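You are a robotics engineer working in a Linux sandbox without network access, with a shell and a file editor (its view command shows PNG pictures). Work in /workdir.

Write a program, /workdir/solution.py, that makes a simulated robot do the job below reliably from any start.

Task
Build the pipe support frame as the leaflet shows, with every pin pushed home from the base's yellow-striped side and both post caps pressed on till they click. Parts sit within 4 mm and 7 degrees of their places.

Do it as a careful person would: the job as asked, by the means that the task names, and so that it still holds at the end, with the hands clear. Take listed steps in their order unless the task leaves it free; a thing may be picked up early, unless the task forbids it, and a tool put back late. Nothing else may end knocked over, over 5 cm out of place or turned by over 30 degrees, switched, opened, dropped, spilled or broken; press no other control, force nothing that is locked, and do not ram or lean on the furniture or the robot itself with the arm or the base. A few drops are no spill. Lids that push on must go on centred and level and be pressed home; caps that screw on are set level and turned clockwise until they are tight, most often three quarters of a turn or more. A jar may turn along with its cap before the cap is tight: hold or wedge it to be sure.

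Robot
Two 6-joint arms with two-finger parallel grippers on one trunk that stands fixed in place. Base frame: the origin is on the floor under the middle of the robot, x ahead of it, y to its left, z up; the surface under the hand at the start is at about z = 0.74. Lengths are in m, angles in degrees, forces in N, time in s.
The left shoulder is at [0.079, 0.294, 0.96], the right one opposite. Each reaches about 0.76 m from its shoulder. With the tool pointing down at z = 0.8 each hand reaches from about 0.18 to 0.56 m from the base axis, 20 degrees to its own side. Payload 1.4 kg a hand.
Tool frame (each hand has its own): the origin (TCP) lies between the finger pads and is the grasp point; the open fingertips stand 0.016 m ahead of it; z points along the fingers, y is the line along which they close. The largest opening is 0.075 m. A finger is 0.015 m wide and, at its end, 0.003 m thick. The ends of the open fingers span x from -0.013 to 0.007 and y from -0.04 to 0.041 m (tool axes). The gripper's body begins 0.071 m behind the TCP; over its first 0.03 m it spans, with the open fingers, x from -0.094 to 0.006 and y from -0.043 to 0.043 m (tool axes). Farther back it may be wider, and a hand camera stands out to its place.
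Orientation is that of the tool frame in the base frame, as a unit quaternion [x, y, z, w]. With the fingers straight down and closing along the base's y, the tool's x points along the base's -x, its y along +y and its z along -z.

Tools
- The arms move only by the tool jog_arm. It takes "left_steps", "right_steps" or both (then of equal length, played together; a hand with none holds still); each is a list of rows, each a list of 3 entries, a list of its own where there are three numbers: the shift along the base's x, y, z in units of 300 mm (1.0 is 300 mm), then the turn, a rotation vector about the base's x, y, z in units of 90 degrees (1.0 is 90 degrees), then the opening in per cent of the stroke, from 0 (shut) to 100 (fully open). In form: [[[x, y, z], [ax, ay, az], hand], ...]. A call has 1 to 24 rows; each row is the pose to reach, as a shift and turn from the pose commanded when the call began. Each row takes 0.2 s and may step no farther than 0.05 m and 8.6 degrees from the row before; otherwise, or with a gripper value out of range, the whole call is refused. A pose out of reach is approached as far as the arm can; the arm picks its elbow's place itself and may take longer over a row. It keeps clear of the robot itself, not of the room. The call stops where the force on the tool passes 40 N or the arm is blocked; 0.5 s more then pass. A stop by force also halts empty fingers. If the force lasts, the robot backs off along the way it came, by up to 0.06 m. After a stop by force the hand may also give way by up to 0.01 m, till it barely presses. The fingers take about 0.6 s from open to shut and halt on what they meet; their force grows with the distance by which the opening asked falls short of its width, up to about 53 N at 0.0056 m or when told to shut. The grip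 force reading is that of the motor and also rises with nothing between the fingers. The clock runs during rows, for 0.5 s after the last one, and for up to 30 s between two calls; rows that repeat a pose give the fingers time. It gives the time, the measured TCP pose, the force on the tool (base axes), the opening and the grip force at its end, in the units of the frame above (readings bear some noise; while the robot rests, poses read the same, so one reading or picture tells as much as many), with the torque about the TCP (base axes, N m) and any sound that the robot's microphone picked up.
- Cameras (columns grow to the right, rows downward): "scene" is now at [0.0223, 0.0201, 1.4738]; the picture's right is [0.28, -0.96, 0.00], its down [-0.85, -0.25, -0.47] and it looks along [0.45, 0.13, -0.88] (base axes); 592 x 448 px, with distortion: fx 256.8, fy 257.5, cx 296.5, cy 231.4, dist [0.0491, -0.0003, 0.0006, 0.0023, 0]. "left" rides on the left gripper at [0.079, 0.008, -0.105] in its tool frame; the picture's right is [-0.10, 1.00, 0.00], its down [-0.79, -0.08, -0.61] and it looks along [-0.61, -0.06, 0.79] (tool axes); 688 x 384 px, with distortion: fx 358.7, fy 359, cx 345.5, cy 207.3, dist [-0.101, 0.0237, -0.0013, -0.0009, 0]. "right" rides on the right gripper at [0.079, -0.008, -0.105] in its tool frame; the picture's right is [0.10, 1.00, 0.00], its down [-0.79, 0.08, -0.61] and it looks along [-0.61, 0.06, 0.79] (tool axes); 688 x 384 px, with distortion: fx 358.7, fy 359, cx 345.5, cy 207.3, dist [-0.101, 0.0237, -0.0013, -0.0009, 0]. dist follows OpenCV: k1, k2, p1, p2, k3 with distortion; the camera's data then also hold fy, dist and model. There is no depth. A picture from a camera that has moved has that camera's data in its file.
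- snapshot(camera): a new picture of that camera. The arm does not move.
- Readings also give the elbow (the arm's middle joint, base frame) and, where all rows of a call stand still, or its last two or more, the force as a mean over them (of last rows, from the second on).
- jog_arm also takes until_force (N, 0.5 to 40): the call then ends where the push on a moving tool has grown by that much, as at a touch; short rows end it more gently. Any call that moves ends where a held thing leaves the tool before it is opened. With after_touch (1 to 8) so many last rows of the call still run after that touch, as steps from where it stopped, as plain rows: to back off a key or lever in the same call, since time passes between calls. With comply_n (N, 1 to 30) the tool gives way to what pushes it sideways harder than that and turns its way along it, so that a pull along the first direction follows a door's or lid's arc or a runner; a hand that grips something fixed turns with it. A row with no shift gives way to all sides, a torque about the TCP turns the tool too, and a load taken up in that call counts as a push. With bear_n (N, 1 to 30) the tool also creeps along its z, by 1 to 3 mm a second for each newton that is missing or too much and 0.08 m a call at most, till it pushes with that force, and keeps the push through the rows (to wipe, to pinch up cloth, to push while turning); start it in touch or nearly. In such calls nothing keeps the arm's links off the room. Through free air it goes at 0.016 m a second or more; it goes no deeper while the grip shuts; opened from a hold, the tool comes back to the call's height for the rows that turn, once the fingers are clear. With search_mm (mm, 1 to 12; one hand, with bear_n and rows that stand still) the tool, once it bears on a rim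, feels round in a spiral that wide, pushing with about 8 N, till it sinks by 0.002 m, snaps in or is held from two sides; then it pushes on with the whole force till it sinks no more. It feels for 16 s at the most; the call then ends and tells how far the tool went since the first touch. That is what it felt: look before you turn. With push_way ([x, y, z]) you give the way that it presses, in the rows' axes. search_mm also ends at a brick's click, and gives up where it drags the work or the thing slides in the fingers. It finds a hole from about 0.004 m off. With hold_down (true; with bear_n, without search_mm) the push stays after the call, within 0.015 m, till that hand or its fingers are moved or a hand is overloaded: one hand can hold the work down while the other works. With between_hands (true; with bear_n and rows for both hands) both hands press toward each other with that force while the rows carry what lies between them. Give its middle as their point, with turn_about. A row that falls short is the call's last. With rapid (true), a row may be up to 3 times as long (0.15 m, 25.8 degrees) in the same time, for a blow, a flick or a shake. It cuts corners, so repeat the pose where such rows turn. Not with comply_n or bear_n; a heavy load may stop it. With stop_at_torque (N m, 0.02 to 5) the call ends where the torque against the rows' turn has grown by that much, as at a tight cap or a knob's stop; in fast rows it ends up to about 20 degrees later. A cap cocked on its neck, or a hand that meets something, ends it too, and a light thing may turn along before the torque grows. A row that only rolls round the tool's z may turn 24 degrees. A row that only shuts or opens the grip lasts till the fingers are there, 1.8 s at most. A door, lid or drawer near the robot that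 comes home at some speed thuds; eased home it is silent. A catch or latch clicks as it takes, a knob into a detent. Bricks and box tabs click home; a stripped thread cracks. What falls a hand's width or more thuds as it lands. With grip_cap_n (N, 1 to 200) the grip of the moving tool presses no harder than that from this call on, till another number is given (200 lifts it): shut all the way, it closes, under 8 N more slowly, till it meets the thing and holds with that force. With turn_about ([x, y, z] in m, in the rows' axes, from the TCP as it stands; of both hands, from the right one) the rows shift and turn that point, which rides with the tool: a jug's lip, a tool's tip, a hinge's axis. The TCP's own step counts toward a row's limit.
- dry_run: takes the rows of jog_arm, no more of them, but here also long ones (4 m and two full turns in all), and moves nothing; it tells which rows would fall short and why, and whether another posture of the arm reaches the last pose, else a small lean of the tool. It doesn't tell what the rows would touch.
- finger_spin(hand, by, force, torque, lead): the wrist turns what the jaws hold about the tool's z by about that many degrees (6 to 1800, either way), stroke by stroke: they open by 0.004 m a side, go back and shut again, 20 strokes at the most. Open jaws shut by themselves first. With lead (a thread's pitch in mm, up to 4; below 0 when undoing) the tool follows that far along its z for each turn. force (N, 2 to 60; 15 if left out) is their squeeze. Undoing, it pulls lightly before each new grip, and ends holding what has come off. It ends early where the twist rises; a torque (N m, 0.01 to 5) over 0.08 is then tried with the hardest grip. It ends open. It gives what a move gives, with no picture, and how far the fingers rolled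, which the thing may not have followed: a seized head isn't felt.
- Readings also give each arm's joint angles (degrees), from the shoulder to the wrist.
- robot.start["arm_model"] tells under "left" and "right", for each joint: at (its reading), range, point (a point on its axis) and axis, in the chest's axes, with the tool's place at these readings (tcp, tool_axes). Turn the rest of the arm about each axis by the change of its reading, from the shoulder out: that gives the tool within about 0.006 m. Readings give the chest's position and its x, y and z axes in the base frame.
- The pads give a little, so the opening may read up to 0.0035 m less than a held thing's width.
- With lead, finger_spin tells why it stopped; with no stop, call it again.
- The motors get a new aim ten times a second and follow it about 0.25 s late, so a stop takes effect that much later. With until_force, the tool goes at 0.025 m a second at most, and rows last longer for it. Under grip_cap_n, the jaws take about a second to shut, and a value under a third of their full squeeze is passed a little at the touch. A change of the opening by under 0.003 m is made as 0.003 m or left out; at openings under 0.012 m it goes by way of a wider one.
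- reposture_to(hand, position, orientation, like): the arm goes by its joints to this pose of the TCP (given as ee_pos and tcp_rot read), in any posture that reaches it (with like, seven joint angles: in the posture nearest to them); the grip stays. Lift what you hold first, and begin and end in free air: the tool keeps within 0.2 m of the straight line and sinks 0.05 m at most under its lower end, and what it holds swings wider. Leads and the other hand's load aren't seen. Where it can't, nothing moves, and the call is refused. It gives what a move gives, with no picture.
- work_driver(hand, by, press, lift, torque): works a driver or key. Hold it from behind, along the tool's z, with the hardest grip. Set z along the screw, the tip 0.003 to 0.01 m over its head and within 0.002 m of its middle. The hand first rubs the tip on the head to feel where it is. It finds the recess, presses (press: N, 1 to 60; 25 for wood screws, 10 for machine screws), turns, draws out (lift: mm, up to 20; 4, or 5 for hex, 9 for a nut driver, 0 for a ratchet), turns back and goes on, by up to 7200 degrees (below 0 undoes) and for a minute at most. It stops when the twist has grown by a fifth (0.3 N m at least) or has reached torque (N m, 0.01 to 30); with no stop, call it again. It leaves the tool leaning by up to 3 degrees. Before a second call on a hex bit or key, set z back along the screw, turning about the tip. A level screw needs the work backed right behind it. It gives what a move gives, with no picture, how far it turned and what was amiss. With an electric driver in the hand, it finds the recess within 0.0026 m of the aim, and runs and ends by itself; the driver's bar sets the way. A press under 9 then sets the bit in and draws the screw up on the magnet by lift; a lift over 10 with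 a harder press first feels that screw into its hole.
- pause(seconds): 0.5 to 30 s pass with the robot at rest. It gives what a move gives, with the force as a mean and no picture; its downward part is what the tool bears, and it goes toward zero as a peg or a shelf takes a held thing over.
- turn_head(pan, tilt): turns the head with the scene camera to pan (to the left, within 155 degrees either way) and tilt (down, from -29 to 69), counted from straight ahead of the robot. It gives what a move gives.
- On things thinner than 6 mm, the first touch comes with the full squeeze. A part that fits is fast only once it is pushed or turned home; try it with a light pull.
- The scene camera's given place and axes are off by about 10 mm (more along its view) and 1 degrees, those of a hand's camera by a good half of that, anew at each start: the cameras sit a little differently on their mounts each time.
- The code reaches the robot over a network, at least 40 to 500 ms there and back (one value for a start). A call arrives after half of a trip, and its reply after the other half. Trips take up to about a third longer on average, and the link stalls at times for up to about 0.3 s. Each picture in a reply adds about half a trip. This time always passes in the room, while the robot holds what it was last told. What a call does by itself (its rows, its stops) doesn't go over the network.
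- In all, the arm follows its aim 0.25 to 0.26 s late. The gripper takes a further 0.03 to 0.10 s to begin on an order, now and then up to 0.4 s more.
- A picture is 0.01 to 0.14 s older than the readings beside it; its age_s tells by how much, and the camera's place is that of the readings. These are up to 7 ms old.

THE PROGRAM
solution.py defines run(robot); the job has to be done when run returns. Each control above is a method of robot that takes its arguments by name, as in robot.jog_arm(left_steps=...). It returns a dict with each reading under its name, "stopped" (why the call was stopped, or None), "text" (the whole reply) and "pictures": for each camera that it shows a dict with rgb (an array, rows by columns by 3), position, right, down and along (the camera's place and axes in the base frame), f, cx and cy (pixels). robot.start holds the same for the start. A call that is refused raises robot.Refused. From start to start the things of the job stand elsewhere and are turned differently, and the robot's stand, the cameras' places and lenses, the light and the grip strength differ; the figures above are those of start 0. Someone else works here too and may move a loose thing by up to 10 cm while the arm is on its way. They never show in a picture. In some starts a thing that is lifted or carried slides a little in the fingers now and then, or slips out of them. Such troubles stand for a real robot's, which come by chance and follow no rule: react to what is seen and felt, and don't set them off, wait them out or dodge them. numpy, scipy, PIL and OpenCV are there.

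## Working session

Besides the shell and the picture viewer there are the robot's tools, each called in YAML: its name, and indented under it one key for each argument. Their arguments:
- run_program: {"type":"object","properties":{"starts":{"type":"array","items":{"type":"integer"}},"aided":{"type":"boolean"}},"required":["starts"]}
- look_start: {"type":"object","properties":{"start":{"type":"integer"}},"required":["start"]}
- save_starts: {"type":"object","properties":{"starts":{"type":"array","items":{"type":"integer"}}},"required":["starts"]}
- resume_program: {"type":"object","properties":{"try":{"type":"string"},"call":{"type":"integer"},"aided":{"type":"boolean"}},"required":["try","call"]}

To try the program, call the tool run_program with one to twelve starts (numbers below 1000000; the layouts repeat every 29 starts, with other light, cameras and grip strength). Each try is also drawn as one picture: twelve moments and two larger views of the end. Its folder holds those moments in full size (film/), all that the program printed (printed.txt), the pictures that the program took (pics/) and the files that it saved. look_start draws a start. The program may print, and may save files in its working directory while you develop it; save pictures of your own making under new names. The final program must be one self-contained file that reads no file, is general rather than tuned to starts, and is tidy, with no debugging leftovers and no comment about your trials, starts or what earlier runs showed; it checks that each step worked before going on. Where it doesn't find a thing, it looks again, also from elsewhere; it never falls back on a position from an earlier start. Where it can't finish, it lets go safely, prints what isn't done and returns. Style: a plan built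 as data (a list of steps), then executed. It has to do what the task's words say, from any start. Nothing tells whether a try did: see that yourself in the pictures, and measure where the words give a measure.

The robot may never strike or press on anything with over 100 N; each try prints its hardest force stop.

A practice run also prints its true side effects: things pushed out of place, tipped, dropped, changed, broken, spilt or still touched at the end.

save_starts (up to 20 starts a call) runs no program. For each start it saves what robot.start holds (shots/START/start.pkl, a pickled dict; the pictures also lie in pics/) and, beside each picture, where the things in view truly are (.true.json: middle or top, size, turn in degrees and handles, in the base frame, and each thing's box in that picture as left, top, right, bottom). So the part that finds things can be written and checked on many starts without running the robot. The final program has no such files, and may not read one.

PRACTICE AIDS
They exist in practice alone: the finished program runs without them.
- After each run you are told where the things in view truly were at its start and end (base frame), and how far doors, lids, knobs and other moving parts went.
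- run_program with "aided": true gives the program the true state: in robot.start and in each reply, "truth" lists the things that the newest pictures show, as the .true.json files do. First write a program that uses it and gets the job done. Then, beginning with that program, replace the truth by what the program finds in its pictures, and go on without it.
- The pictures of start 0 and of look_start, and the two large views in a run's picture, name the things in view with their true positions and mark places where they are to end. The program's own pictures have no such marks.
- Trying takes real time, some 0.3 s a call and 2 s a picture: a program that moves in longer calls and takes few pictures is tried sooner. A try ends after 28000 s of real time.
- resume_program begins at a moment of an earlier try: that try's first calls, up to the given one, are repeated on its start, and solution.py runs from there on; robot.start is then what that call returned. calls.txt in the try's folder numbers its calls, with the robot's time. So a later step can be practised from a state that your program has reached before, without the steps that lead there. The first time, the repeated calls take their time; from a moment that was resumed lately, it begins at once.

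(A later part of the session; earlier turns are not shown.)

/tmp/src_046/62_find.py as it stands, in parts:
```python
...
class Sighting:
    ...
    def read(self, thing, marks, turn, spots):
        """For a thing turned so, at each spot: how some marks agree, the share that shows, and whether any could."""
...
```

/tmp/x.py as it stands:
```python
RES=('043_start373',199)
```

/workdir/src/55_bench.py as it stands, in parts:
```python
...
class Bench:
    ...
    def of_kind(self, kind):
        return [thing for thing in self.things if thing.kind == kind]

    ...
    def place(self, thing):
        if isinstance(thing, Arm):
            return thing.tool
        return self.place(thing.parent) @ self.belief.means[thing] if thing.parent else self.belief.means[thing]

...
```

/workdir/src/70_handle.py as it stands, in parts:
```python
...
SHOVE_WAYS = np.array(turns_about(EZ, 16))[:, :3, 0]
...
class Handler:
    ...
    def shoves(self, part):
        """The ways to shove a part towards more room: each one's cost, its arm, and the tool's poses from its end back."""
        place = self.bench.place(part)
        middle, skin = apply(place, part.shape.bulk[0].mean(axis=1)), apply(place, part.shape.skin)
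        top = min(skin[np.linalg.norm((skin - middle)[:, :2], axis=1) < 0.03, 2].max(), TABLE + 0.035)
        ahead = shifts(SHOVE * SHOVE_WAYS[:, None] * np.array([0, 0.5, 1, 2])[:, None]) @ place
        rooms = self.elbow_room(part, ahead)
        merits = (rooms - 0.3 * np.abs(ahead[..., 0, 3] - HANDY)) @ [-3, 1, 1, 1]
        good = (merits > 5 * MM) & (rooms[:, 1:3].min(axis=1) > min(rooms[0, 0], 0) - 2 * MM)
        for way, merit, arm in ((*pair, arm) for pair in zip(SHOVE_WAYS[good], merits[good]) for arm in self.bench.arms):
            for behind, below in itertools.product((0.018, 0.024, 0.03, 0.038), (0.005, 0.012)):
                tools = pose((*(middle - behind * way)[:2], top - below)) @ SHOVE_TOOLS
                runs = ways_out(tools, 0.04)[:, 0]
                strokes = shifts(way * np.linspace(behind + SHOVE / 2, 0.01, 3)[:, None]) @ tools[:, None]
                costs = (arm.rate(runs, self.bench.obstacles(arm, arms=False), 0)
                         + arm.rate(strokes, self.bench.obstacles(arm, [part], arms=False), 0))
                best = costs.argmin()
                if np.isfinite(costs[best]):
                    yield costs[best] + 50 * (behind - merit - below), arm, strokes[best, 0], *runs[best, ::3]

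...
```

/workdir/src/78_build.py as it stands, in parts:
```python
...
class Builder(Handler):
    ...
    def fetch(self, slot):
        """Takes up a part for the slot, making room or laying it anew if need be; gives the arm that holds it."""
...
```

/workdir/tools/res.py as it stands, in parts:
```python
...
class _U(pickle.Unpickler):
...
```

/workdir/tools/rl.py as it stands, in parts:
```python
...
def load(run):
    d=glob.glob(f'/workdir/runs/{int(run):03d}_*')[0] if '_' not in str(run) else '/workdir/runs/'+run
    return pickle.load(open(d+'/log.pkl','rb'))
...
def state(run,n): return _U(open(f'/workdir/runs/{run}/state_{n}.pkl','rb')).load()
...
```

```bash
cd /workdir; cat src/50_arm* src/55_bench*
```

```text
# ---------------------------------------------------------------- an arm

class Setback(Exception):
    """A step didn't go as planned; it may be tried again."""


WOBBLE = spread(0.6, 0.1)
MARGIN = 0.025
LEEWAY = 2.5 * MM
HELD_UP = 8
TRUNK = Obstacles([(np.eye(4), ROOM[:3]), (np.eye(4), SHOULDERS)])


class Arm:
    """One arm. Its poses are true ones: the belief holds the flaws by which its readings differ.

    The joints trail their command, so they are commanded past the posture that is wanted, by `trim`.
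    """

    def __init__(self, bench, name, side):
        self.bench, self.belief, self.name, self.side = bench, bench.belief, name, side
        rest = rest_frames(side)
        self.links = np.array([rest[0], *(inverse(rest[:-1]) @ rest[1:])])
        into = inverse(rest) @ shift(y=0.3 * side)
        self.limbs = [(joint, apply(into[joint], beads(a, b, 0.7 * radius) * MM), radius * MM)
                      for joint, a, b, radius in LIMBS]
        self.upper_arm = Obstacles([(into[1], UPPER_ARM)])
        self.reading = self.joints = self.command = self.width = self.load = self.retreat = None
        self.trim, self.trail = np.zeros(6), np.zeros((0, 6))
        self.opening = STROKE
        self.parking = shift(0.16, 0.5 * side, 1.0) @ tool_turn(60 * side, 10)
        self.belief.set((self, 0), np.eye(4), spread(14, (1, 1, 0.6)))
        for joint, offset in enumerate((0.7, 0.7, 3.5, 3, 3), start=1):
            self.belief.set((self, joint), np.eye(4), spread(0.6, (0.1, 0.1, offset)))
        self.belief.set((self, "wobble"), np.eye(4), WOBBLE)
        self.belief.set((self, "camera"), MOUNTS[name], spread((3.5, 3.5, 7), 0.6))

    def take_in(self, reply):
        self.reading = pose(reply[self.name + "_ee_pos"], Rotation.from_quat(reply[self.name + "_tcp_rot"]).as_matrix())
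        self.width = reply[self.name + "_width"] / MM
        before, self.joints = self.joints, joints_for(self.side, self.reading[None])[0]
        if before is not None:
            self.belief.fade((self, "wobble"), np.exp(-np.linalg.norm(self.joints - before) / 15), WOBBLE)

    def guess(self):
        """The tool's pose."""
        guess = self.belief.fixed(np.eye(4))
        for joint, angle in enumerate(self.joints - REST):
            guess = guess @ self.links[joint] @ self.belief[self, joint] @ spin(EZ, angle)
        return guess @ self.belief[self, "wobble"] @ self.links[6]

    def camera(self):
        return self.guess() @ self.belief[self, "camera"]

    def frames(self, joints):
        means = self.belief.means
        flawed = [self.links[joint] @ means[self, joint] for joint in range(6)]
        return chain(flawed + [means[self, "wobble"] @ self.links[6]], joints)

    @property
    def tool(self):
        return self.frames(self.joints)[0, 6]

    def readings(self, joints):
        return chain(self.links, joints)[:, 6]

    def solve(self, tools):
        """The joint readings at which the tool truly takes these poses."""
        shape, tools = tools.shape[:-2], tools.reshape(-1, 4, 4)
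        joints = joints_for(self.side, tools)
        for _ in range(5):
            joints = joints_for(self.side, self.readings(joints) @ inverse(self.frames(joints)[:, 6]) @ tools)
        return joints.reshape(*shape, 6)

    def clouds(self, frames, opening, laden):
        """The arm, its hand and its load for some of its frames, as Obstacles.room takes them."""
        clouds = [(frames[:, joint], points, radius) for joint, points, radius in self.limbs]
        clouds.append((frames[:, 6], hand_skin(max(self.width, self.opening) if opening is None else opening), 0))
        if self.load and laden:
            clouds.append((frames[:, 6] @ self.belief.means[self.load], self.load.shape.skin, 0))
        return clouds

    def room(self, obstacles, joints, opening=None, laden=True):
        """The free room round the arm at these postures. Its controller keeps the hand off the robot as it is read."""
        true, as_read = self.frames(joints), chain(self.links, joints)
        return np.min([obstacles.room(self.clouds(true, opening, laden)), self.room_from_robot(true, opening, laden),
                       3 * (self.room_from_robot(as_read, opening, False) - 4 * MM)], axis=0)

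    def room_from_robot(self, frames, opening, laden):
        hand, back = self.clouds(frames, opening, laden)[4:], inverse(frames[:, 1])
        return np.minimum(TRUNK.room(hand), self.upper_arm.room([(back @ frame, *balls) for frame, *balls in hand]))

    def bodies(self, joints=None):
        """The arm and its hand as boxes, as Obstacles takes them."""
        frames = self.frames(self.joints if joints is None else joints)[0]
        bodies = [(frames[6], hand_shape(round(self.width)).bulk)]
        for joint, points, radius in self.limbs:
            along = points[-1] - points[0]
            turn = Rotation.align_vectors([along], [EZ])[0].as_matrix()
            bulk = [(-radius, radius), (-radius, radius), (-radius, np.linalg.norm(along) + radius)]
            bodies.append((frames[joint] @ pose(points[0], turn), np.array([bulk])))
        return bodies

    def swept(self, tools):
        """The boxes that the arm and its hand take up at some tool poses."""
        return [body for joints in self.solve(tools) for body in self.bodies(joints)]

    def rate(self, sweeps, obstacles, opening=None, least=LEEWAY, ample=10 * MM, laden=False):
        """What each of some runs of tool poses costs in nearness to obstacles and joint limits; inf if it can't be.

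        Moves that are planned ahead, with some room at the least, also keep farther from the joints' limits.
        """
        joints = joints_for(self.side, sweeps.reshape(-1, 4, 4)).reshape(*sweeps.shape[:2], 6)
        likely = joint_slack(joints).min(axis=1) > -12
        if likely.any():
            joints[likely] = self.solve(sweeps[likely])
        slack, elbow = joint_slack(joints).min(axis=1), joints[..., 2].min(axis=1)
        cost, reached = np.full(len(sweeps), np.inf), (slack > 3) & (elbow > STRETCHED) if least > 0 else slack > 1
        if reached.any():
            room = self.room(obstacles, joints[reached].reshape(-1, 6), opening, laden)
            room = room.reshape(reached.sum(), -1).min(axis=1)
            tight = np.clip((ample - room) / (ample - least), 0, None)
            strain = np.clip([1.5 - slack / 8, 1 + (STRETCHED - elbow) / 10], 0, None)[:, reached]
            cost[reached] = np.where(room > least, 3 * tight ** 2 + (strain ** 2).sum(axis=0), np.inf)
        return cost

    def rows(self, postures):
        """jog_arm's rows that lead through these postures."""
        start, readings = self.readings(self.command)[0], self.readings(postures + self.trim)
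        turns = Rotation.from_matrix(readings[:, :3, :3] @ start[:3, :3].T).as_rotvec() / (90 * DEG)
        moves = (readings[:, :3, 3] - start[:3, 3]) / 0.3
        return [[move.tolist(), turn.tolist(), 100 * self.opening / STROKE] for move, turn in zip(moves, turns)]

    @property
    def wanted(self):
        return self.command - self.trim

    def take_up_lag(self, free):
        """Trims the command by the joints' lag. In free air, lag beyond friction's is put down to the controller."""
        lag = self.command - self.joints
        self.trim = np.clip(lag, -FREE_LAG, FREE_LAG)
        if free:
            self.trim = np.where(np.abs(lag) > FREE_LAG, 0.3 * self.trim, lag)
            self.command = self.joints + self.trim

    def swing(self, goal, touching=False, rows=1):
        """Straight in joint angles to a posture."""
        for count in itertools.count(rows):
            postures = np.linspace(self.wanted, goal, count + 1)
            path = self.readings(postures)
            short = all(distance < 0.03 and angle < 6.5 for distance, angle in map(gap, path, path[1:]))
            if short and np.abs(postures[1] - postures[0]).max() < 7:
                return self.bench.jog({self: postures[1:]}, touching)

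    def glide(self, goal, pace=10, touching=False):
        """In a straight line to a pose, at pace mm a row."""
        postures = self.solve(line_between(self.frames(self.wanted)[0, 6], goal, pace, 4))
        if joint_slack(postures[-1]) < min(0.5, joint_slack(self.joints)):
            raise Setback(f"the {self.name} hand can't reach")
        return self.bench.jog({self: postures}, touching)

    def torques(self, posture, point, force):
        axes = self.frames(posture)[0, :6]
        return np.cross(axes[:, :3, 2], point - axes[:, :3, 3]) @ force

    def push(self, reply, way):
        """The force (N) with which the hand pushes along `way`, as a reply reads."""
        return -np.dot(reply[self.name + "_wrist_force"], way)

    def lean(self, tool, point, force):
        """Bears on what the hand touches at point with a force (N), so that the joints' give leaves the tool's pose."""
        posture = self.solve(tool)
        return self.swing(posture + self.torques(posture, point, force) / STIFFNESS, touching=True, rows=3)

    def settle(self, goal, within=0.6):
        """Glides to a pose again and again till the joints' friction lets the tool rest within so many mm."""
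        for _ in range(6):
            distance, angle = gap(self.tool, goal)
            if distance < within * MM and angle < 0.7 * within:
                break
            self.glide(goal, 4)

    def short_of(self, goal, way, points):
        """How far the hindmost of some points (tool axes) lies short of its place with the tool at goal."""
        return ((apply(goal, points) - apply(self.tool, points)) @ way).max()

    def run_up(self, goal, way, short):
        """Comes along `way` in small steps till it is so much short of goal, and again till it is dead on line."""
        for _ in range(3):
            for back in (7, 4.5, 2, 0):
                mark = pose(-way * (short + back * MM)) @ goal
                self.glide(mark, 4)
            if np.linalg.norm(np.cross((mark - self.tool)[:3, 3], way)) < 0.6 * MM:
                break

    def probe(self, goal, way, marks, points):
        """Goes along `way` through marks (m short of goal) till something holds it up; gives how far short it stays."""
        levers = self.torques(self.joints, self.tool[:3, 3], way)
        lag = np.clip(HELD_UP * (levers ** 2 / STIFFNESS).sum() * DEG, 2 * MM, 4 * MM)
        for mark in marks:
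            push = self.push(self.glide(pose(-way * mark) @ goal, 4, touching=True), way)
            short = self.short_of(goal, way, points)
            if short - mark > lag or push > 2 * HELD_UP and short - mark > MM:
                self.glide(pose(-way * (short - lag / 3)) @ goal, 4, touching=True)
                break
        return short

    def back_out(self):
        """Goes straight back to where the hand was last free."""
        goal, self.retreat = self.retreat, None
        self.glide(goal, 6, touching=True)

    def route(self, goal, more):
        """The postures at the corners of a way to a pose that keeps clear of everything known, and of more boxes."""
        ends = np.array([self.joints, self.solve(goal)])
        if joint_slack(ends[1]) < 1:
            raise Setback(f"the {self.name} hand can't reach")
        obstacles = self.bench.obstacles(self, more=more)
        rooms = self.room(obstacles, ends)
        if rooms[1] < -3 * MM:
            raise Setback(f"the {self.name} hand has no room")
        tools = np.array([self.tool, goal])
        raised = [shift(z=up) @ tool @ shift(z=-back) @ spin(EY, -pitch) for tool in tools
                  for up in (0, 0.04, 0.1, 0.16) for back in (0, 0.05, 0.1) for pitch in (0, 25)]
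        trails = [way_out(end, partial(self.room, obstacles), self.bench.rng) for end in ends]
        hints = np.vstack([self.solve(np.array(raised)), self.solve(self.parking)[None], *trails, self.trail[-30:]])
        for margin in self.bench.caution * MARGIN * np.array([1, 0.6, 0.35, 0.2, 0.2, 0.15]):
            def spare(joints):
                away = np.linalg.norm((joints[:, None] - ends) * LEVERS, axis=2)
                needed = np.minimum(rooms - 0.3 * np.abs(rooms) - 0.5 * MM + 4 * margin * away, margin).min(axis=1)
                return self.room(obstacles, joints) - needed

            route = find_route(*ends, hints, spare, self.bench.rng)
            if route is not None:
                self.trail = np.vstack([self.trail, ends[0], route])
                return route
        raise Setback(f"the {self.name} hand finds no free way")

    def travel(self, goal, more=()):
        """Goes to a pose, and plans its way anew if it strays from it."""
        for _ in range(3):
            for corner in self.route(goal, more):
                self.swing(corner)
                self.take_up_lag(free=True)
                if gap(self.tool, self.frames(corner)[0, 6])[0] > 0.018:
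                    break
            else:
                return
        raise Setback(f"the {self.name} hand stops short")

    @property
    def parked(self):
        return gap(self.tool, self.parking)[0] < 0.03

    def park(self):
        """Takes the hand out of the other's way and out of the scene camera's view of the table."""
        if not self.parked:
            self.travel(self.parking)

    def withdraw(self):
        """Backs the hand straight off whatever lies between or before its fingers."""
        sweeps = np.vstack([ways_out(self.tool[None], length)[0, :, 1:] for length in (0.06, 0.04, 0.02)])
        cost = self.rate(sweeps, self.bench.obstacles(self), least=-4 * MM, ample=20 * MM, laden=True)
        if np.isfinite(cost.min()):
            self.glide(sweeps[(cost + np.repeat((0, 1.5, 3), 3)).argmin(), -1])

    def set_grip(self, opening, touching=False):
        self.opening = min(opening, STROKE)
        self.swing(self.wanted, touching, rows=4)

    def reopen(self, opening):
        """Sets the empty fingers to another opening, after backing off from whatever they would meet on the way."""
        if abs(opening - self.opening) > 3:
            obstacles, widths = self.bench.obstacles(self), np.linspace(self.width, opening, 8)
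            for _ in range(2):
                if min(self.room(obstacles, self.joints, width)[0] for width in widths) < 4 * MM:
                    self.withdraw()
            self.set_grip(opening)


def ways_out(tools, length):
    """For each tool pose, three straight runs away from it: backwards, upwards and between the two."""
    back = -tools[:, None, :3, 2]
    ways = unit(back + np.array([0, 1, 100])[:, None] * EZ)
    return shifts(ways[:, :, None] * np.array([0, 0.25, 0.55, 1])[:, None] * length) @ tools[:, None, None]


# ---------------------------------------------------------------- the bench: things, arms and cameras

FIT_FLOOR = spread(0.3, 0.1)
MOUNT_DOUBT = spread((5, 4, 6), 0.6)
SUPPORT = {"base": 0.5, "post": 0.5, "bar": 0.5, "pin": 0.5, "cradle": 0.55, "cap": 0.5, "rack": 0.4, "holder": 0.4,
           "leaflet": 0.5}


def size_of(cov):
    """How far off, in m, a point some 2 cm from a pose's origin may be."""
    return np.sqrt(np.diag(cov) @ [1, 1, 1, 4e-4, 4e-4, 4e-4] / 3)


class Thing:
    """A thing on the bench. The belief holds its pose in its parent's axes: an arm's, the base's, or the room's.

    Its credit is 1 once it has been seen from close by, and falls below 0 when it is missed.
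    """

    def __init__(self, kind):
        self.kind, self.shape, self.parent, self.credit = kind, SHAPES[kind], None, 0
        self.lie, self.tried = None, []

    @property
    def loose(self):
        return self.parent is None and self.kind in GRIPS

    def distrust(self):
        self.credit = min(self.credit, 0)


class Bench:
    def __init__(self, robot):
        self.robot, self.belief, self.rng = robot, Belief(), np.random.default_rng(0)
        self.things, self.keep_out, self.caution, self.clicked = [], [], 1.6, False
        self.arms = [Arm(self, "left", 1), Arm(self, "right", -1)]
        carriers = {"scene": None, **{arm.name: arm for arm in self.arms}}
        self.lenses = {name: Picture(robot.start["pictures"][name], arm) for name, arm in carriers.items()}
        self.table_edges = None
        self.belief.set("scene", np.eye(4), spread((6, 6, 11), 0.9))
        for arm in self.arms:
            arm.take_in(robot.start)
            arm.command = arm.joints
            near_enough = Fit(arm.reading, np.diag([1 / 0.007 ** 2] * 3 + [0] * 3))
            self.belief.learn(arm.guess(), near_enough, FIT_FLOOR)

    def other(self, arm):
        return self.arms[arm is self.arms[0]]

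    def of_kind(self, kind):
        return [thing for thing in self.things if thing.kind == kind]

    def guess(self, thing):
        if isinstance(thing, Arm):
            return thing.guess()
        return self.guess(thing.parent) @ self.belief[thing] if thing.parent else self.belief[thing]

    def place(self, thing):
        if isinstance(thing, Arm):
            return thing.tool
        return self.place(thing.parent) @ self.belief.means[thing] if thing.parent else self.belief.means[thing]

    def put(self, thing, parent, place, cov):
        """From now on the thing stands at place in its parent's axes."""
        for arm in self.arms:
            arm.load = thing if arm is parent else None if arm.load is thing else arm.load
        thing.parent = parent
        self.belief.set(thing, place, cov)
        if thing not in self.things:
            self.things.append(thing)
        return thing

    def lose(self, thing):
        """Forgets a thing that is no longer where it was."""
        self.put(thing, None, np.eye(4), spread(0, 0))
        self.things.remove(thing)

    def bodies(self, things):
        return [(self.place(thing), thing.shape.bulk) for thing in things]

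    def obstacles(self, arm=None, but=(), more=(), arms=True):
        """All that the arm has to keep clear of, but for some things, and with more bodies."""
        bodies = self.bodies(thing for thing in self.things if thing not in but and not (arm and thing.parent is arm))
        others = self.other(arm).bodies() if arm and arms else []
        return Obstacles([(np.eye(4), ROOM), *self.keep_out, *bodies, *others, *more])

    def table_room(self, points):
        """How far inside the job's part of the table top some points lie."""
        return -(points[..., :2] @ self.table_edges[:, :2].T + self.table_edges[:, 2]).max(axis=-1)

    def gap_to_fixtures(self, thing, places):
        """The least room between a thing at some places and all that is not to be moved."""
        fixtures = self.bodies(other for other in self.things if not (other.parent or other.loose or other is thing))
        return Obstacles(self.keep_out + fixtures).room([(places.reshape(-1, 4, 4), thing.shape.skin, 0)]).min()

    def loose_in(self, bodies, within=0.012):
        """The loose parts that lie in or close by some boxes."""
        obstacles = Obstacles(bodies)
        return [part for part in self.things
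                if part.loose and obstacles.room([(self.place(part)[None], part.shape.skin, 0)])[0] < within]

    def bumped(self, arms):
        """Some hands have met what they weren't to meet, so the parts round them need another look."""
        for part in self.loose_in([arm.bodies()[0] for arm in arms], 0.04):
            part.distrust()

    def jog(self, paths, touching=False):
        """Leads arms through equally long runs of postures. Unless they are touching, their trims follow their lag."""
        count = len(next(iter(paths.values())))
        for first in range(0, count, 22):
            pieces = {arm: path[first:first + 22] for arm, path in paths.items()}
            reply = self.robot.jog_arm(**{arm.name + "_steps": arm.rows(piece) for arm, piece in pieces.items()})
            self.clicked |= any(sound in str(reply.get("heard")) for sound in ("snap", "click"))
            for arm in self.arms:
                arm.take_in(reply)
            cut_short = reply["stopped"] or any("hand out of reach" in key for key in reply)
            for arm, piece in pieces.items():
                arm.command = piece[-1] + arm.trim
                if cut_short:
                    arm.take_in(self.robot.pause(seconds=0.5))
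                    arm.command, arm.trim = arm.joints, np.zeros(6)
                elif first + 22 >= count and not touching:
                    way = unit((arm.readings(arm.command)[0] - arm.reading)[:3, 3])
                    arm.take_up_lag(free=arm.push(reply, way) < HELD_UP)
            if reply["stopped"]:
                self.bumped(paths)
                raise Setback(reply["stopped"])
            if cut_short:
                break
        return reply

    # ------------------------------------------------------------ seeing

    def snap(self, arm=None):
        """A picture by a hand's camera, or by the scene camera."""
        name = arm.name if arm else "scene"
        picture = self.lenses[name] = Picture(self.robot.snapshot(camera=name)["pictures"][name], arm)
        return picture

    def eye(self, picture):
        return picture.arm.camera() if picture.arm else self.belief.fixed(picture.given) @ self.belief["scene"]

    def screens(self, arm, but=()):
        """What may stand between the arm's camera and a thing, other than its own hand."""
        found = [(self.place(thing), thing.shape.solids, 0.8 * MM) for thing in self.things if thing not in but]
        for other in self.arms:
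            if other is not arm:
                limbs = other.bodies()[1:]
                found.append((other.tool, hand_solids(round(other.width)), 3 * MM))
                found += [(place, [Solid(list(itertools.product(*bulk[0])))], 0) for place, bulk in limbs]
        return found + [(np.eye(4), [STAND], 3 * MM)]

    def screen_off(self, picture, camera, screens, place, shape, slack=0.0):
        """Tells the picture which of the screens may hide a shape at place from a camera."""
        back = inverse(camera)
        picture.blockers = []
        if picture.arm:
            hand = inverse(self.belief.means[picture.arm, "camera"])
            picture.blockers.append((hand, hand_solids(round(picture.arm.width)), 1.2 * MM))
        target = apply(back @ place, shape.skin)
        seen = picture.project(target)
        low, high, far = seen.min(axis=0) - 8 - slack, seen.max(axis=0) + 8 + slack, target[:, 2].max()
        for where, solids, margin in screens:
            corners = apply(back @ where, np.vstack([solid.corners for solid in solids]))
            pixels = picture.project(corners)
            if corners[:, 2].min() < far and corners[:, 2].max() > 0 and (
                    corners[:, 2].min() < 0.02 or ((pixels.max(axis=0) > low) & (pixels.min(axis=0) < high)).all()):
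                picture.blockers.append((back @ where, solids, margin))

    def match(self, picture, thing, slack=0):
        """Fits a thing in a picture; slack is the covariance of a move that it may have made."""
        eye = self.eye(picture)
        guess = eye.inverse() @ self.guess(thing)
        self.screen_off(picture, eye.mean, self.screens(picture.arm, [thing]), self.place(thing), thing.shape, 40)
        return fit(picture, thing.shape, guess.mean, self.belief.doubt(guess) + FIT_FLOOR + slack)

    def measure(self, picture, thing):
        """Refines a thing's pose from a picture. Gives None if too little of it shows, else whether it is there."""
        found = self.match(picture, thing)
        if found.points < 12 + 15 * found.freedom:
            return None
        if found.support < SUPPORT[thing.kind] or found.worth < SUPPORT[thing.kind] - 0.04 or found.surprise > 30:
            return False
        self.belief.learn(self.eye(picture).inverse() @ self.guess(thing), found, FIT_FLOOR)
        return True

    def follow(self, pictures, thing, slack):
        """Looks whether a thing has made a move of covariance slack, and takes that over. Gives whether it has."""
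        means, start = self.belief.means, self.belief.means[thing]
        back = start @ inverse(self.place(thing))
        options = [back @ self.eye(picture).mean @ self.match(picture, thing, slack).place for picture in pictures]
        scores = []
        for option in (start, *options):
            means[thing] = option
            fits = [self.match(picture, thing, slack / 100) for picture in pictures]
            scores.append(np.mean([found.support * found.points / (found.points + 10) for found in fits]))
        best = int(np.argmax(scores[1:]))
        moved = scores[1 + best] > max(scores[0] + 0.08, SUPPORT[thing.kind] - 0.05)
        means[thing] = options[best] if moved else start
        if moved:
            self.belief.loosen(thing, slack / 10)
        return moved

    def measure_hand(self, arm, pictures):
        """Learns how the camera sits on the hand, from the two pictures in which the fingers show best."""
        fits = []
        for picture in pictures:
            picture.blockers = []
            fits.append(fit(picture, hand_shape(round(arm.width)), inverse(MOUNTS[arm.name]), MOUNT_DOUBT, 4))
        for found in sorted(fits, key=lambda found: found.support)[-2:]:
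            if found.support > 0.6:
                self.belief.learn(self.belief[arm, "camera"].inverse(), found, spread((0.7, 0.3, 1.2), 0.3))

    def look(self, arm, thing, slack, landmarks=()):
        """Takes a picture and measures a thing that may have moved by slack; gives whether it was seen."""
        picture = self.snap(arm)
        for landmark in landmarks:
            self.measure(picture, landmark)
        self.follow([picture], thing, slack)
        if self.measure(picture, thing):
            return True
        self.belief.loosen(thing, slack / 10)
        return bool(self.measure(picture, thing))

    def viewpoints(self, arm, point, distances, more=()):
        """Tool poses, free to take, from which the arm's camera has a point in the part that the fingers leave open."""
        mount = self.belief.means[arm, "camera"]
        yaws = np.arange(-100, 101, 25) - 25 * arm.side + self.rng.uniform(-12, 12)
        tools = np.array([pose(point) @ tool_turn(yaw, pitch) @ pose(-apply(mount, unit([0, -0.22, 1]) * distance))
                          for yaw in yaws for pitch in (-15, 0, 15, 30, 45) for distance in distances])
        obstacles, margin = self.obstacles(arm, more=more), self.caution * 0.018
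        cost = sum(arm.rate(tools[:, None], obstacles, opening, margin, 2 * margin) for opening in (STROKE, 20))
        joints = arm.solve(tools)
        return tools[np.isfinite(cost) & (np.abs(joints[:, 5]) < 100) & (joints[:, 2] > STRETCHED + 4)]

    def best_view(self, arm, point, things, wanted, more=(), unlike=()):
        """The tool pose, unlike some, from which a look at the things leaves least doubt about the wanted guesses."""
        tools = self.viewpoints(arm, point, (0.17, 0.23, 0.31), more)
        tools = tools[[all(gap(tool, other)[1] > 20 for other in unlike) for tool in tools]] if len(tools) else tools
        tools = tools[self.rng.permutation(len(tools))[:36]]
        picture, mount = self.lenses[arm.name], self.belief.means[arm, "camera"]
        guesses = [self.guess(thing) for thing in things]
        screens = [self.screens(arm, [thing]) for thing in things]
        here, best = arm.joints, (np.inf, None)
        for tool, joints in zip(tools, arm.solve(tools)):
            arm.joints = joints
            eye = arm.camera().inverse()
            arm.joints = here
            slopes, noises = [], []
            for thing, guess, screen in zip(things, guesses, screens):
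                self.screen_off(picture, tool @ mount, screen, guess.mean, thing.shape)
                outline = Outline(picture, thing.shape, (eye @ guess).mean)
                if len(outline.at) >= 20:
                    jacobian = outline.jacobian()
                    slopes.append((eye @ guess).slope)
                    noises.append(np.linalg.inv((jacobian.T * outline.weight) @ jacobian + np.eye(6)) + FIT_FLOOR)
            if slopes:
                left = [self.belief.doubt_after(guess, np.vstack(slopes), block_diag(*noises)) for guess in wanted]
                score = max(map(size_of, left)) * (1 + 0.3 * np.linalg.norm((joints - here) * LEVERS))
                best = min(best, (score, tool), key=lambda pair: pair[0])
        return best[1]
```

```bash
cd /workdir; cat tools/fetch.py tools/res.py tools/rl.py tools/drop.py tools/dv tools/build.sh tools/tail.py; cat src/40_belief*
```

```text
# offline: fetch for the next slot from a state dump: fetch.py RUN n
import sys; sys.path.insert(0,'tools')
from scn import *
def mock(B):
    b=B.bench; log=[]
    for a in b.arms:
        if a.load: b.lose(a.load)
        a.joints=a.command=a.solve(a.parking); a.width=75
    def take(g): log.append(f'{g.part.kind} {g.arm.name[0]}{g.hold//len(ALL_ROUND)}/{ALL_ROUND[g.hold%len(ALL_ROUND)]}'); B.g=g
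    def set_down(arm,place): b.put(B.g.part,None,place,spread(1,1)); log.append('-> %s t%.0f'%((place[:2,3]*1000).round(),np.degrees(np.arccos(place[2,2].clip(-1,1)))))
    B.take=take; B.set_down=set_down; B.close_on=lambda g:log.append('drag'); b.look=lambda *a:None
    for a in b.arms: a.glide=a.set_grip=lambda *a,**k:None; a.withdraw=lambda:None
    return log
def go(B,slot=None):
    log=mock(B); t=time.time(); slot=slot or [s for s in B.slots if not s.part][0]
    try: B.fetch(slot)
    except Setback as e: log.append('FAIL '+str(e))
    print(slot.kind,*log,'%.0fs'%(time.time()-t),flush=True)
if __name__=='__main__': go(state(sys.argv[1],int(sys.argv[2]))[0])

# ---- resume from a dumped state: RES=(run, n) set in a file after this one
class _U(pickle.Unpickler):
    def persistent_load(s,i):
        if i.startswith('S:'): return SHAPES[i[2:]]
        if i.startswith('C:'): return globals()[i[2:]]
        return (lambda p:np.ones(p.shape[:-1],bool)) if i=='lambda' else None
def revive(robot):
    builder,_=_U(open(f'/workdir/runs/{RES[0]}/state_{RES[1]}.pkl','rb')).load()
    bench=builder.bench; bench.robot=robot; BENCH.append(bench); BUILDER.append(builder)
    import json
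    sv=Surveyor(bench)
    for c,arm in (('scene',None),('left',bench.arms[0]),('right',bench.arms[1])):
        d=__import__('glob').glob(f'/workdir/runs/*_{RES[0].split("_")[1]}/pics/000_{c}.json'); d=sorted(d)[0][:-5]
        sv.casts[arm]=colour_cast(Picture(dict(json.load(open(d+'.json')),rgb=cv2.imread(d+'.png')[...,::-1]),arm))
    return builder,sv
def go_on(robot):
    builder,sv=revive(robot); plan=make_plan(builder,sv); setbacks=(Setback,robot.Refused)
    first=next((5+i for i,s in enumerate(builder.slots) if not s.part),5+len(builder.slots))
    builder.let_go(); sv.look_round()
    for index,step in enumerate(plan[first:RES[2] if len(RES)>2 else None],first):
        if not attempt(step,setbacks):
            attempt(plan[-1],setbacks); print('Not done: '+step.name); return
    print('The frame is built.')
_run=go_on
import sys,pickle,glob,numpy as np
sys.path.insert(0,'/workdir/tools')
from dev import *
np.set_printoptions(precision=1,suppress=True,linewidth=200)
def load(run):
    d=glob.glob(f'/workdir/runs/{int(run):03d}_*')[0] if '_' not in str(run) else '/workdir/runs/'+run
    return pickle.load(open(d+'/log.pkl','rb'))
def rd(r,n): return pose(r[n+'_ee_pos'],Rotation.from_quat(r[n+'_tcp_rot']).as_matrix())
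import dev
class _U(pickle.Unpickler):
    def persistent_load(s,i):
        if i.startswith('S:'): return SHAPES[i[2:]]
        if i.startswith('C:'): return getattr(dev,i[2:])
        return (lambda p:np.ones(p.shape[:-1],bool)) if i=='lambda' else None
def state(run,n): return _U(open(f'/workdir/runs/{run}/state_{n}.pkl','rb')).load()
def plan_view(bench,extra=(),pts=(),name='a'):
    S=900; im=np.full((int(.85*S),int(1.5*S),3),255,np.uint8); px=lambda p:np.c_[(.75-p[:,1])*S,(.9-p[:,0])*S].astype(np.int32)
    def dr(bodies,col,t=1):
        for P,bulk in bodies:
            for b in bulk: cv2.polylines(im,[cv2.convexHull(px(apply(P,list(itertools.product(*b)))))],True,col,t)
    dr(extra,(200,200,255)); dr([(np.eye(4),ROOM[:1])]+bench.keep_out,(150,150,150)); dr(bench.bodies(bench.things),(0,0,0),2)
    for p in pts: cv2.circle(im,tuple(px(np.array([p]))[0].tolist()),3,(0,160,0),-1)
    cv2.imwrite(f'/workdir/view/{name}.png',cv2.resize(im,None,fx=.7,fy=.7,interpolation=cv2.INTER_AREA))
def fresh(b):
    for a in b.bench.arms: a.parking=shift(0.16,0.5*a.side,1.0)@tool_turn(60*a.side,10)
    return b
def sighting_at(b,L,i):
    """sighting of logged snapshot call i (1-based) with the arms as they stood then"""
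    C=L['calls']; bench=b.bench; r=[c[2] for c in C[:i] if 'left_ee_pos' in c[2]][-1]
    for a in bench.arms: a.take_in(r); a.command=a.joints
    name=C[i-1][1]['camera']; arm={'scene':None,'left':bench.arms[0],'right':bench.arms[1]}[name]
    p=Picture(C[i-1][2]['pictures'][name],arm); bench.lenses[name]=p
    if arm:
        for t in bench.things:
            if t.credit>0 and t.kind!='leaflet': bench.measure(p,t)
    sv=Surveyor(bench); sv.upset=True; sv.casts[arm]=colour_cast(p); return sv,sv.sight(p)

# dev only: lets a carried part fall now and then, to exercise the recovery
DROP=dict(rng=None,on=False,n=0)
_feed=Builder.feed
def feed(self,arm,slot):
    if DROP['rng'] is None: DROP['rng']=np.random.default_rng(zlib.crc32(self.bench.robot.start['pictures']['scene']['rgb'].tobytes()))
    rng=DROP['rng']
    if DROP['n']<5 and rng.random()<{'pin':.07,'post':.15,'bar':.3,'cradle':.4,'cap':.4}[slot.kind]:
        DROP['n']+=1
        route=[arm.joints,*arm.route(self.tool_for(arm,slot,self.best_twin(arm,slot),slot.travel+HOVER),())]
        path=np.vstack([joint_line(a,b,0.03)[1:] for a,b in zip(route,route[1:])])
        k=1+int(rng.uniform(.1,1)*(len(path)-1))
        for q in path[:k][::-1][::1][::-1]: arm.swing(q)
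        _print(f'[{len(CALLS)}] DROP',slot.kind,xyz(self.bench.place(arm.load))); note('DROP',slot.kind,xyz(self.bench.place(arm.load)))
        try: arm.set_grip(arm.width+25); self.bench.robot.pause(seconds=1); arm.set_grip(0)
        except Setback: arm.set_grip(0)
        raise Setback('dropped')
    return _feed(self,arm,slot)
Builder.feed=feed
#!/bin/bash
cd /workdir; tools/build.sh tools/tail.py tools/svlog.py tools/svrep.py "$@"; tools/py -c "compile(open('solution.py').read(),'s','exec')"
#!/bin/bash
cat /workdir/src/[0-9]*.py "$@" > /workdir/solution.py


# ---- development only
import pickle, time, traceback, zlib
np.set_printoptions(precision=2, suppress=True, linewidth=200)
KIND={'frame base':'base','frame post':'post','frame crossbar':'bar','frame pin':'pin','pipe cradle':'cradle','post cap':'cap'}
CALLS=[]; NOTES=[]; FITS=[]; BENCH=[]; EYES={}
def note(*a): NOTES.append(f'[{len(CALLS)}] '+' '.join(str(x) for x in a))
class Logged:
    def __init__(s,robot): s.robot=robot; s.start=robot.start; s.Refused=robot.Refused
    def __getattr__(s,name):
        def call(**kw):
            r=getattr(s.robot,name)(**kw); CALLS.append((name,kw,r))
            extra=[l for l in r['text'].split('\n') if any(w in l for w in ('heard','stopped','reach','thud','left the'))and not l.startswith('stops so far')]
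            if extra: note('!!',extra)
            if name=='snapshot' and 'truth' in r and BENCH: compare(r['truth'])
            return r
        return call
def true_pose(t):
    k=KIND[t['name']]; h={'pin':0,'base':.0285,'post':.095,'bar':.015,'cradle':.015,'cap':.0115}[k]
    P=pose(t['centre'])@spin(EZ,t['yaw'])
    if k=='pin': return P@spin(EZ,90)@spin(EY,t['tilt']-90)
    return P@spin(EX,t['tilt'])@shift(z=-h)
MID={'pin':0,'base':.0285,'post':.095,'bar':.015,'cradle':.015,'cap':.0115}
LAST={}
def compare(T):
    b=BENCH[0]
    for arm in b.arms:
        if arm.load:
            P=b.place(arm.load)@shift(z=MID[arm.load.kind]); c=[t for t in T if KIND.get(t['name'])==arm.load.kind]
            if c:
                t=min(c,key=lambda t:np.linalg.norm(t['centre']-P[:3,3]))
                ax=P[:3,0 if arm.load.kind=='pin' else 2]
                note('     truth-belief',arm.load.kind,((t['centre']-P[:3,3])/MM).round(0),'tilt',t['tilt'],round(np.degrees(np.arccos(ax[2])),1),'yaw',t['yaw'],round(heading(P)-90*(arm.load.kind=='pin'),1))
def mmdeg(s): return np.r_[s[:3]/MM,s[3:]/DEG].round(1)
_match=Bench.match
def match(self,picture,thing,slack=0):
    eye=self.eye(picture); prior=(eye.inverse()@self.guess(thing)).mean
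    f=_match(self,picture,thing,slack); EYES[picture.call]=eye.mean
    if f.points>=12:
        FITS.append(dict(call=picture.call,kind=thing.kind,prior=prior,place=f.place,support=f.support,points=f.points,surprise=f.surprise,wide=np.ndim(slack)>0,held=isinstance(thing.parent,Arm),eye=picture.arm and picture.arm.name,blockers=[(p,[x.corners for x in so],m) for p,so,m in picture.blockers]))
        if not np.ndim(slack): note('   fit',picture.call+1,picture.arm and picture.arm.name,thing.kind,'held' if isinstance(thing.parent,Arm) else '',f'n{f.points} sup {f.support:.2f} sur {f.surprise:.1f} fr {f.freedom:.1f}'+(' FEW' if f.points<12+15*f.freedom else ''),mmdeg(step_between(prior,f.place)))
    return f
Bench.match=match
_snap=Bench.snap
def snap(self,arm=None):
    p=_snap(self,arm); p.call=len(CALLS)-1; return p
Bench.snap=snap
_follow=Bench.follow
def follow(self,pictures,thing,slack):
    a=self.belief.means[thing]; m=_follow(self,pictures,thing,slack)
    if m: note('  MOVED',thing.kind,mmdeg(step_between(a,self.belief.means[thing])))
    return m
Bench.follow=follow
def traced(cls,name,show=lambda *a:'',after=None):
    old=getattr(cls,name)
    def new(self,*a,**k):
        if show: note(name,show(self,*a))
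        r=old(self,*a,**k)
        if after: note(' ',name,'->',after(self,r,*a))
        return r
    setattr(cls,name,new)
xyz=lambda g:g[:3,3].round(3).tolist()
traced(Arm,'travel',lambda s,g,*a:f'{s.name} {xyz(g)}')
traced(Arm,'probe',None,lambda s,r,g,w,*a:f'short {r/MM:.1f} side {(np.cross((g-s.tool)[:3,3],w)/MM).round(1)}')
traced(Arm,'lean',None,lambda s,r,t,p,f:f'{np.linalg.norm(f):.0f} N read {r[s.name+"_wrist_force"]} off {mmdeg(step_between(t,s.tool))}')
traced(Handler,'take',lambda s,g:f'{g.arm.name} {g.part.kind} cost {g.cost:.1f} hold {g.hold} {(GRIPS[g.part.kind].holds[g.hold]@pose(PAD))[:3,3]*1000} lean {np.degrees(np.arccos(-GRIPS[g.part.kind].holds[g.hold][2,2])):.0f} twin {g.twin} cant {g.cant} way {g.way}')
traced(Handler,'drag_out',lambda s,p:p.kind,lambda s,r,p:f'{r} {xyz(s.bench.place(p))}')
traced(Handler,'set_down',lambda s,a,p:f'{a.load.kind} {xyz(p)}')
traced(Builder,'mount',lambda s,sl:'======== '+sl.name)
traced(Builder,'inspect',None,lambda s,r,sl,*a:f'{sl.name} {r and np.round(r,1)}')
traced(Builder,'doubts_at_mouth',None,lambda s,r,*a:np.round(np.array(r)/MM,2))
traced(Builder,'ease',None,lambda s,r,p:f'{xyz(p)} {heading(p):.0f} {r:.1f}')
traced(Mover,'haul',lambda s,h:f'======== {xyz(h.path[0])} {heading(h.path[0]):.0f} to {xyz(h.path[-1])} {heading(h.path[-1]):.0f}',lambda s,r,h:f'{xyz(s.bench.place(s.base))} {heading(s.bench.place(s.base)):.1f}')
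traced(Mover,'felt',None,lambda s,r,h:r.round(3).tolist())
_print=print
SAID=[]
def print(*a):
    note('PRINT',*a); t=' '.join(map(str,a)).replace(' up with its striped side to the robot','')[:85]
    if (t not in SAID and len(SAID)<6) or t.startswith(('Not','The')): _print(f'[{len(CALLS)}]',t.replace('fit the ','').replace(' mm in the','')[:70])
    SAID.append(t)
_init=Bench.__init__
def init(self,robot): _init(self,robot); BENCH.append(self)
Bench.__init__=init
def dump():
    for n,k,r in CALLS:
        for p in r.get('pictures',{}).values():
            if n!='snapshot': p.pop('rgb',None)
    pickle.dump(dict(calls=CALLS,fits=FITS,eyes=EYES),open('log.pkl','wb')); open('notes.txt','w').write('\n'.join(NOTES)+'\n')
_run=run
def run(robot):
    t0=time.process_time()
    try: _run(Logged(robot))
    except Exception: note(traceback.format_exc()); _print(traceback.format_exc()[-600:])
    finally: _print('cpu',round(time.process_time()-t0),'calls',len(CALLS)); dump()
BUILDER=[]; DUMPS=[0]
_binit=Builder.__init__
def binit(self,*a): _binit(self,*a); BUILDER.append(self)
Builder.__init__=binit
class _P(pickle.Pickler):
    def persistent_id(s,o):
        if isinstance(o,Shape): return ([k for k,v in SHAPES.items() if v is o]+[None])[0] and 'S:'+[k for k,v in SHAPES.items() if v is o][0]
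        if isinstance(o,Logged): return 'robot'
        if isinstance(o,type) and o.__name__ in globals() and globals()[o.__name__] is o and o.__module__==Arm.__module__: return 'C:'+o.__name__
        if type(o).__name__=='function' and o.__name__=='<lambda>': return 'lambda'
_sinit=Setback.__init__
def sinit(self,*a):
    Exception.__init__(self,*a)
    if DUMPS[0]<20 and BUILDER:
        import sys
        DUMPS[0]+=1; loc={k:v for k,v in sys._getframe(1).f_locals.items() if not callable(v) and type(v).__name__!='generator'}
        try: _P(open(f'state_{len(CALLS)}.pkl','wb')).dump((BUILDER[0],loc))
        except Exception as e: note('dump failed',e)
Setback.__init__=sinit
_sg=Arm.set_grip
def sg(self,opening,touching=False):
    _sg(self,opening,touching)
    if opening==0 and touching: note('  pinch',self.name,round(self.width,1))
Arm.set_grip=sg


# ---------------------------------------------------------------- what is known, and how well

class Guess:
    """A pose, with how it depends on the unknowns of the belief."""

    def __init__(self, mean, slope):
        self.mean, self.slope = mean, slope

    def __matmul__(self, other):
        if isinstance(other, Guess):
            return Guess(self.mean @ other.mean, adjoint(inverse(other.mean)) @ self.slope + other.slope)
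        return Guess(self.mean @ other, adjoint(inverse(other)) @ self.slope)

    def inverse(self):
        return Guess(inverse(self.mean), -adjoint(self.mean) @ self.slope)


class Belief:
    """A Kalman filter over named poses: the flaws of the arms and cameras, and the parts' places."""

    def __init__(self):
        self.means, self.slots = {}, {}
        self.cov = np.zeros((0, 0))

    def set(self, name, mean, cov):
        if name not in self.slots:
            self.slots[name] = slice(len(self.cov), len(self.cov) + 6)
            self.cov = np.pad(self.cov, (0, 6))
        slot = self.slots[name]
        self.cov[slot, :] = self.cov[:, slot] = 0
        self.cov[slot, slot] = cov
        self.means[name] = mean

    def loosen(self, name, cov):
        self.cov[self.slots[name], self.slots[name]] += cov

    def fade(self, name, keep, cov):
        """Lets a passing error die down to the share `keep`; a new one of covariance cov takes its place."""
        slot = self.slots[name]
        self.cov[slot, :] *= keep
        self.cov[:, slot] *= keep
        self.cov[slot, slot] += (1 - keep ** 2) * cov
        self.means[name] = nudge(np.eye(4), keep * step_between(np.eye(4), self.means[name]))

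    def fixed(self, mean):
        return Guess(mean, np.zeros((6, len(self.cov))))

    def __getitem__(self, name):
        guess = self.fixed(self.means[name])
        guess.slope[:, self.slots[name]] = np.eye(6)
        return guess

    def doubt(self, guess):
        return guess.slope @ self.cov @ guess.slope.T

    def doubt_after(self, guess, slope, noise):
        """The doubt that a measurement of this slope and noise would leave."""
        across = guess.slope @ self.cov @ slope.T
        return self.doubt(guess) - across @ np.linalg.solve(slope @ self.cov @ slope.T + noise, across.T)

    def learn(self, guess, found, floor):
        """Takes in a fit of the pose that `guess` stands for; floor is the least error a fit has."""
        soften = np.linalg.inv(np.eye(6) + found.info @ floor)
        info = soften @ found.info
        pull = soften @ found.pull + info @ step_between(guess.mean, found.place)
        across = self.cov @ guess.slope.T
        gain = across @ np.linalg.inv(np.eye(6) + info @ guess.slope @ across)
        change = gain @ pull
        self.cov -= gain @ info @ across.T
        self.cov = (self.cov + self.cov.T) / 2
        for name, slot in self.slots.items():
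            self.means[name] = nudge(self.means[name], change[slot])
```

```bash
cd /workdir; python3 - <<'E'
import re
p='src/70_handle.py'; s=open(p).read()
s=s.replace('''"""The ways to shove a part towards more room: each one's cost, its arm, and the tool's poses from its end back."""''','''"""The ways to shove a part towards more room: each one's cost, its arm, and its poses from the end back."""''')
s=s.replace('''        for way, merit, arm in ((*pair, arm) for pair in zip(SHOVE_WAYS[good], merits[good]) for arm in self.bench.arms):
''','''        for (way, merit), arm in itertools.product(zip(SHOVE_WAYS[good], merits[good]), self.bench.arms):
''')
open(p,'w').write(s)
p='tools/rl.py'; s=open(p).read()
s=s.replace("def state(run,n): return _U(open(f'/workdir/runs/{run}/state_{n}.pkl','rb')).load()","""def state(run,n):
    B,loc=_U(open(f'/workdir/runs/{run}/state_{n}.pkl','rb')).load()
    B.tight=getattr(B,'tight',False)
    for t in B.bench.things: t.lie=getattr(t,'lie',None)
    return B,loc""")
open(p,'w').write(s)
p='tools/res.py'; s=open(p).read()
s=s.replace("    import json\n","    builder.tight=getattr(builder,'tight',False)\n    for t in bench.things: t.lie=getattr(t,'lie',None)\n    import json\n")
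open(p,'w').write(s)
p='tools/fetch.py'; s=open(p).read()
s=s.replace("    for a in b.arms: a.glide=a.set_grip=lambda *a,**k:None; a.withdraw=lambda:None","    for a in b.arms:\n        a.glide=a.set_grip=a.reopen=lambda *a,**k:None; a.withdraw=a.park=lambda:None; a.travel=lambda g,a=a:log.append(f'travel {a.name} {(g[:3,3]*1000).round()}')")
s=s.replace("    try: B.fetch(slot)\n    except Setback as e: log.append('FAIL '+str(e))","    for k in range(4):\n        try: B.fetch(slot); break\n        except Setback as e: log.append('FAIL '+str(e)+' '+str([(b.place(p)[:3,3]*1000).round() for b in [B.bench] for p in b.of_kind(slot.kind) if p.loose]))")
open(p,'w').write(s)
E
cat tools/scn.py | head -20; cat tools/dev.py; tools/py tools/lint.py
for a in "045_start385 1078" "045_start380 963" "045_start381 1313"; do timeout 500 tools/py tools/fetch.py $a; done
```

```text
from rl import *
import json,time
KIND={'frame base':'base','frame post':'post','frame crossbar':'bar','frame pin':'pin','pipe cradle':'cradle','post cap':'cap'}
class FakeRobot:
    class Refused(Exception): pass
    def __init__(s,n): s.start=pickle.load(open(f'/workdir/shots/{n}/start.pkl','rb'))
def true_pose(t):
    k=KIND[t['name']]; h={'pin':0,'base':.0285,'post':.095,'bar':.015,'cradle':.015,'cap':.0115}[k]
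    P=pose(t['centre'])@spin(EZ,t['yaw'])
    if k=='pin': return P@spin(EZ,90)@spin(EY,t['tilt']-90)
    return P@spin(EX,t['tilt'])@shift(z=-h)
def scene(n):
    b=Bench(FakeRobot(n)); b.caution=1; T={}
    for a in b.arms: a.joints=a.command=a.solve(a.parking)
    for f in glob.glob(f'/workdir/shots/{n}/pics/*.true.json'):
        J=json.load(open(f)); J=J if isinstance(J,list) else J.get('things',J)
        for t in J: T[(t['name'],tuple(np.round(t.get('centre',[0]),2)))]=t
    for t in T.values():
        if t['name'] in KIND: b.put(Thing(KIND[t['name']]),None,true_pose(t),spread(1,1))
        if t['name']=='leaflet' and t['centre'][1]<.45: b.put(Thing('leaflet'),None,pose((*t['centre'][:2],TABLE),EZ*(t['yaw']+90)*DEG)@shift(-0.0965)@spin(EY,LEAFLET_LEAN),spread(5,1))
import glob,sys,os
sys.path.insert(0,'/workdir/tools')
import lg, kin
from mont import mont
for _f in sorted(glob.glob('/workdir/src/[0-8]*.py')): exec(compile(open(_f).read(),_f,'exec'))
np.set_printoptions(precision=2,suppress=True,linewidth=170)
def tpose(t):
    z={'frame pin':t['centre'][2]}.get(t['name'],t['foot_top_z'][0])
    return pose((*t['centre'][:2],z),EZ*t['yaw']*DEG)
def draw(pic,items,scale=3,crop=True,pad=25,size=None,flip=True):
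    im=cv2.resize(pic.rgb[:,:,::-1],None,fx=scale,fy=scale,interpolation=cv2.INTER_CUBIC)
    im=(255*(im/255.)**0.8).astype(np.uint8); allp=[]
    for k,(shape,place) in enumerate(items):
        o=Outline(pic,shape,place); allp.append(o.pixels)
        for p in o.pixels: cv2.circle(im,tuple(int(round(v)) for v in ((p+.5)*scale-.5)*8),8 if scale>=2 else 4,[(0,255,0),(255,0,255),(0,255,255),(255,255,0)][k%4],-1,cv2.LINE_AA,3)
    A=np.vstack(allp) if allp else []
    if crop and len(A):
        lo=np.maximum(A.min(0)-pad,0)*scale; hi=(A.max(0)+pad)*scale
        im=im[int(lo[1]):int(hi[1]),int(lo[0]):int(hi[0])]
    if size: 
        s=min(size[0]/im.shape[1],size[1]/im.shape[0]); im=cv2.resize(im,None,fx=s,fy=s,interpolation=cv2.INTER_AREA)
    return im[::-1,::-1].copy() if flip else im
def mmdeg(s): return np.r_[s[:3]/MM,s[3:]/DEG]
once []
pin pin r0/140 4s
pin travel right [373. -97. 807.] FAIL no pin can be taken [array([342., -27., 755.])] pin r0/-90 8s
cap cap l3/-130 -> [570. 340.] t180 cap l1/-130 -> [542. 388.] t90 cap l0/100 13s
```

```bash
cd /workdir; echo "RES=('045_start380',963)" > /tmp/x.py; tools/dv tools/res.py /tmp/x.py; ls runs | tail -22; sed -n 955,966p runs/045_start380/calls.txt | cut -c1-150
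```

```text
043_start373
044_start373
045_start378
045_start379
045_start380
045_start381
045_start382
045_start383
045_start384
045_start385
046_start386
046_start387
046_start388
046_start389
046_start390
046_start391
046_start392
046_start393
046_start394
046_start395
046_start396
046_start397
955 1378.1 s jog_arm
956 1379.8 s jog_arm
957 1381.8 s jog_arm
958 1384.4 s jog_arm
959 1386.9 s jog_arm
960 1389.2 s jog_arm
961 1390.8 s jog_arm
962 1392.3 s jog_arm
963 1392.4 s snapshot
964 1401.7 s jog_arm
965 1403.3 s jog_arm
966 1405.6 s jog_arm
```

resume_program:
  try: "045_start380"
  call: 963
  aided: true

```text
start 380: the program ran to its end; ended at 1985 s after 409 calls; force stops 0; side effects: none; picture: runs/047_start380/film.png
truly, at the start (base frame, m): frame base middle [0.396, -0.061, 0.768], turned -177.0 degrees; frame post middle [0.406, 0.112, 0.835], turned -54.0 degrees; frame pin middle [0.338, 0.282, 0.763], turned -90.0 degrees; frame pin middle [0.338, 0.23, 0.763], turned -90.0 degrees; frame pin middle [0.338, 0.178, 0.763], turned -90.0 degrees; frame crossbar middle [0.213, 0.237, 0.755], turned -104.0 degrees; pipe cradle middle [0.56, 0.385, 0.755], turned 43.0 degrees; frame post middle [0.497, -0.392, 0.835], turned -138.0 degrees; frame pin middle [0.338, -0.318, 0.763], turned -90.0 degrees; frame pin middle [0.338, -0.37, 0.763], turned -90.0 degrees; frame pin middle [0.338, -0.422, 0.763], turned -90.0 degrees; frame crossbar middle [0.212, -0.317, 0.755], turned -90.0 degrees; pipe cradle middle [0.632, -0.382, 0.755], turned 155.0 degrees; post cap middle [0.599, 0.209, 0.751], turned 120.0 degrees; post cap middle [0.514, -0.163, 0.751], turned 118.0 degrees
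truly, at the end (base frame, m): frame base middle [0.456, -0.102, 0.768], turned -84.0 degrees; frame post middle [0.444, -0.003, 0.847], turned 6.0 degrees; frame pin middle [0.46, -0.202, 0.886], turned -84.0 degrees; frame pin middle [0.437, -0.003, 0.816], turned -85.0 degrees; frame pin middle [0.431, -0.004, 0.781], turned -74.0 degrees; frame crossbar middle [0.456, -0.102, 0.836], turned -84.0 degrees; pipe cradle middle [0.456, -0.102, 0.854], turned 96.0 degrees; frame post middle [0.467, -0.201, 0.847], turned -83.0 degrees; frame pin middle [0.454, -0.203, 0.781], turned -83.0 degrees; frame pin middle [0.46, -0.202, 0.816], turned -86.0 degrees; frame pin middle [0.437, -0.003, 0.886], turned -83.0 degrees; frame crossbar middle [0.456, -0.102, 0.906], turned -84.0 degrees; pipe cradle middle [0.456, -0.102, 0.924], turned -84.0 degrees; post cap middle [0.444, -0.003, 0.945], turned 97.0 degrees; post cap middle [0.467, -0.201, 0.945], turned 7.0 degrees; lock bolt middle [0.262, 0.494, 0.772], turned -90.0 degrees
[13] pin at 135 right post: no pin can be taken
[409] The frame is built.
cpu 53 calls 409
```

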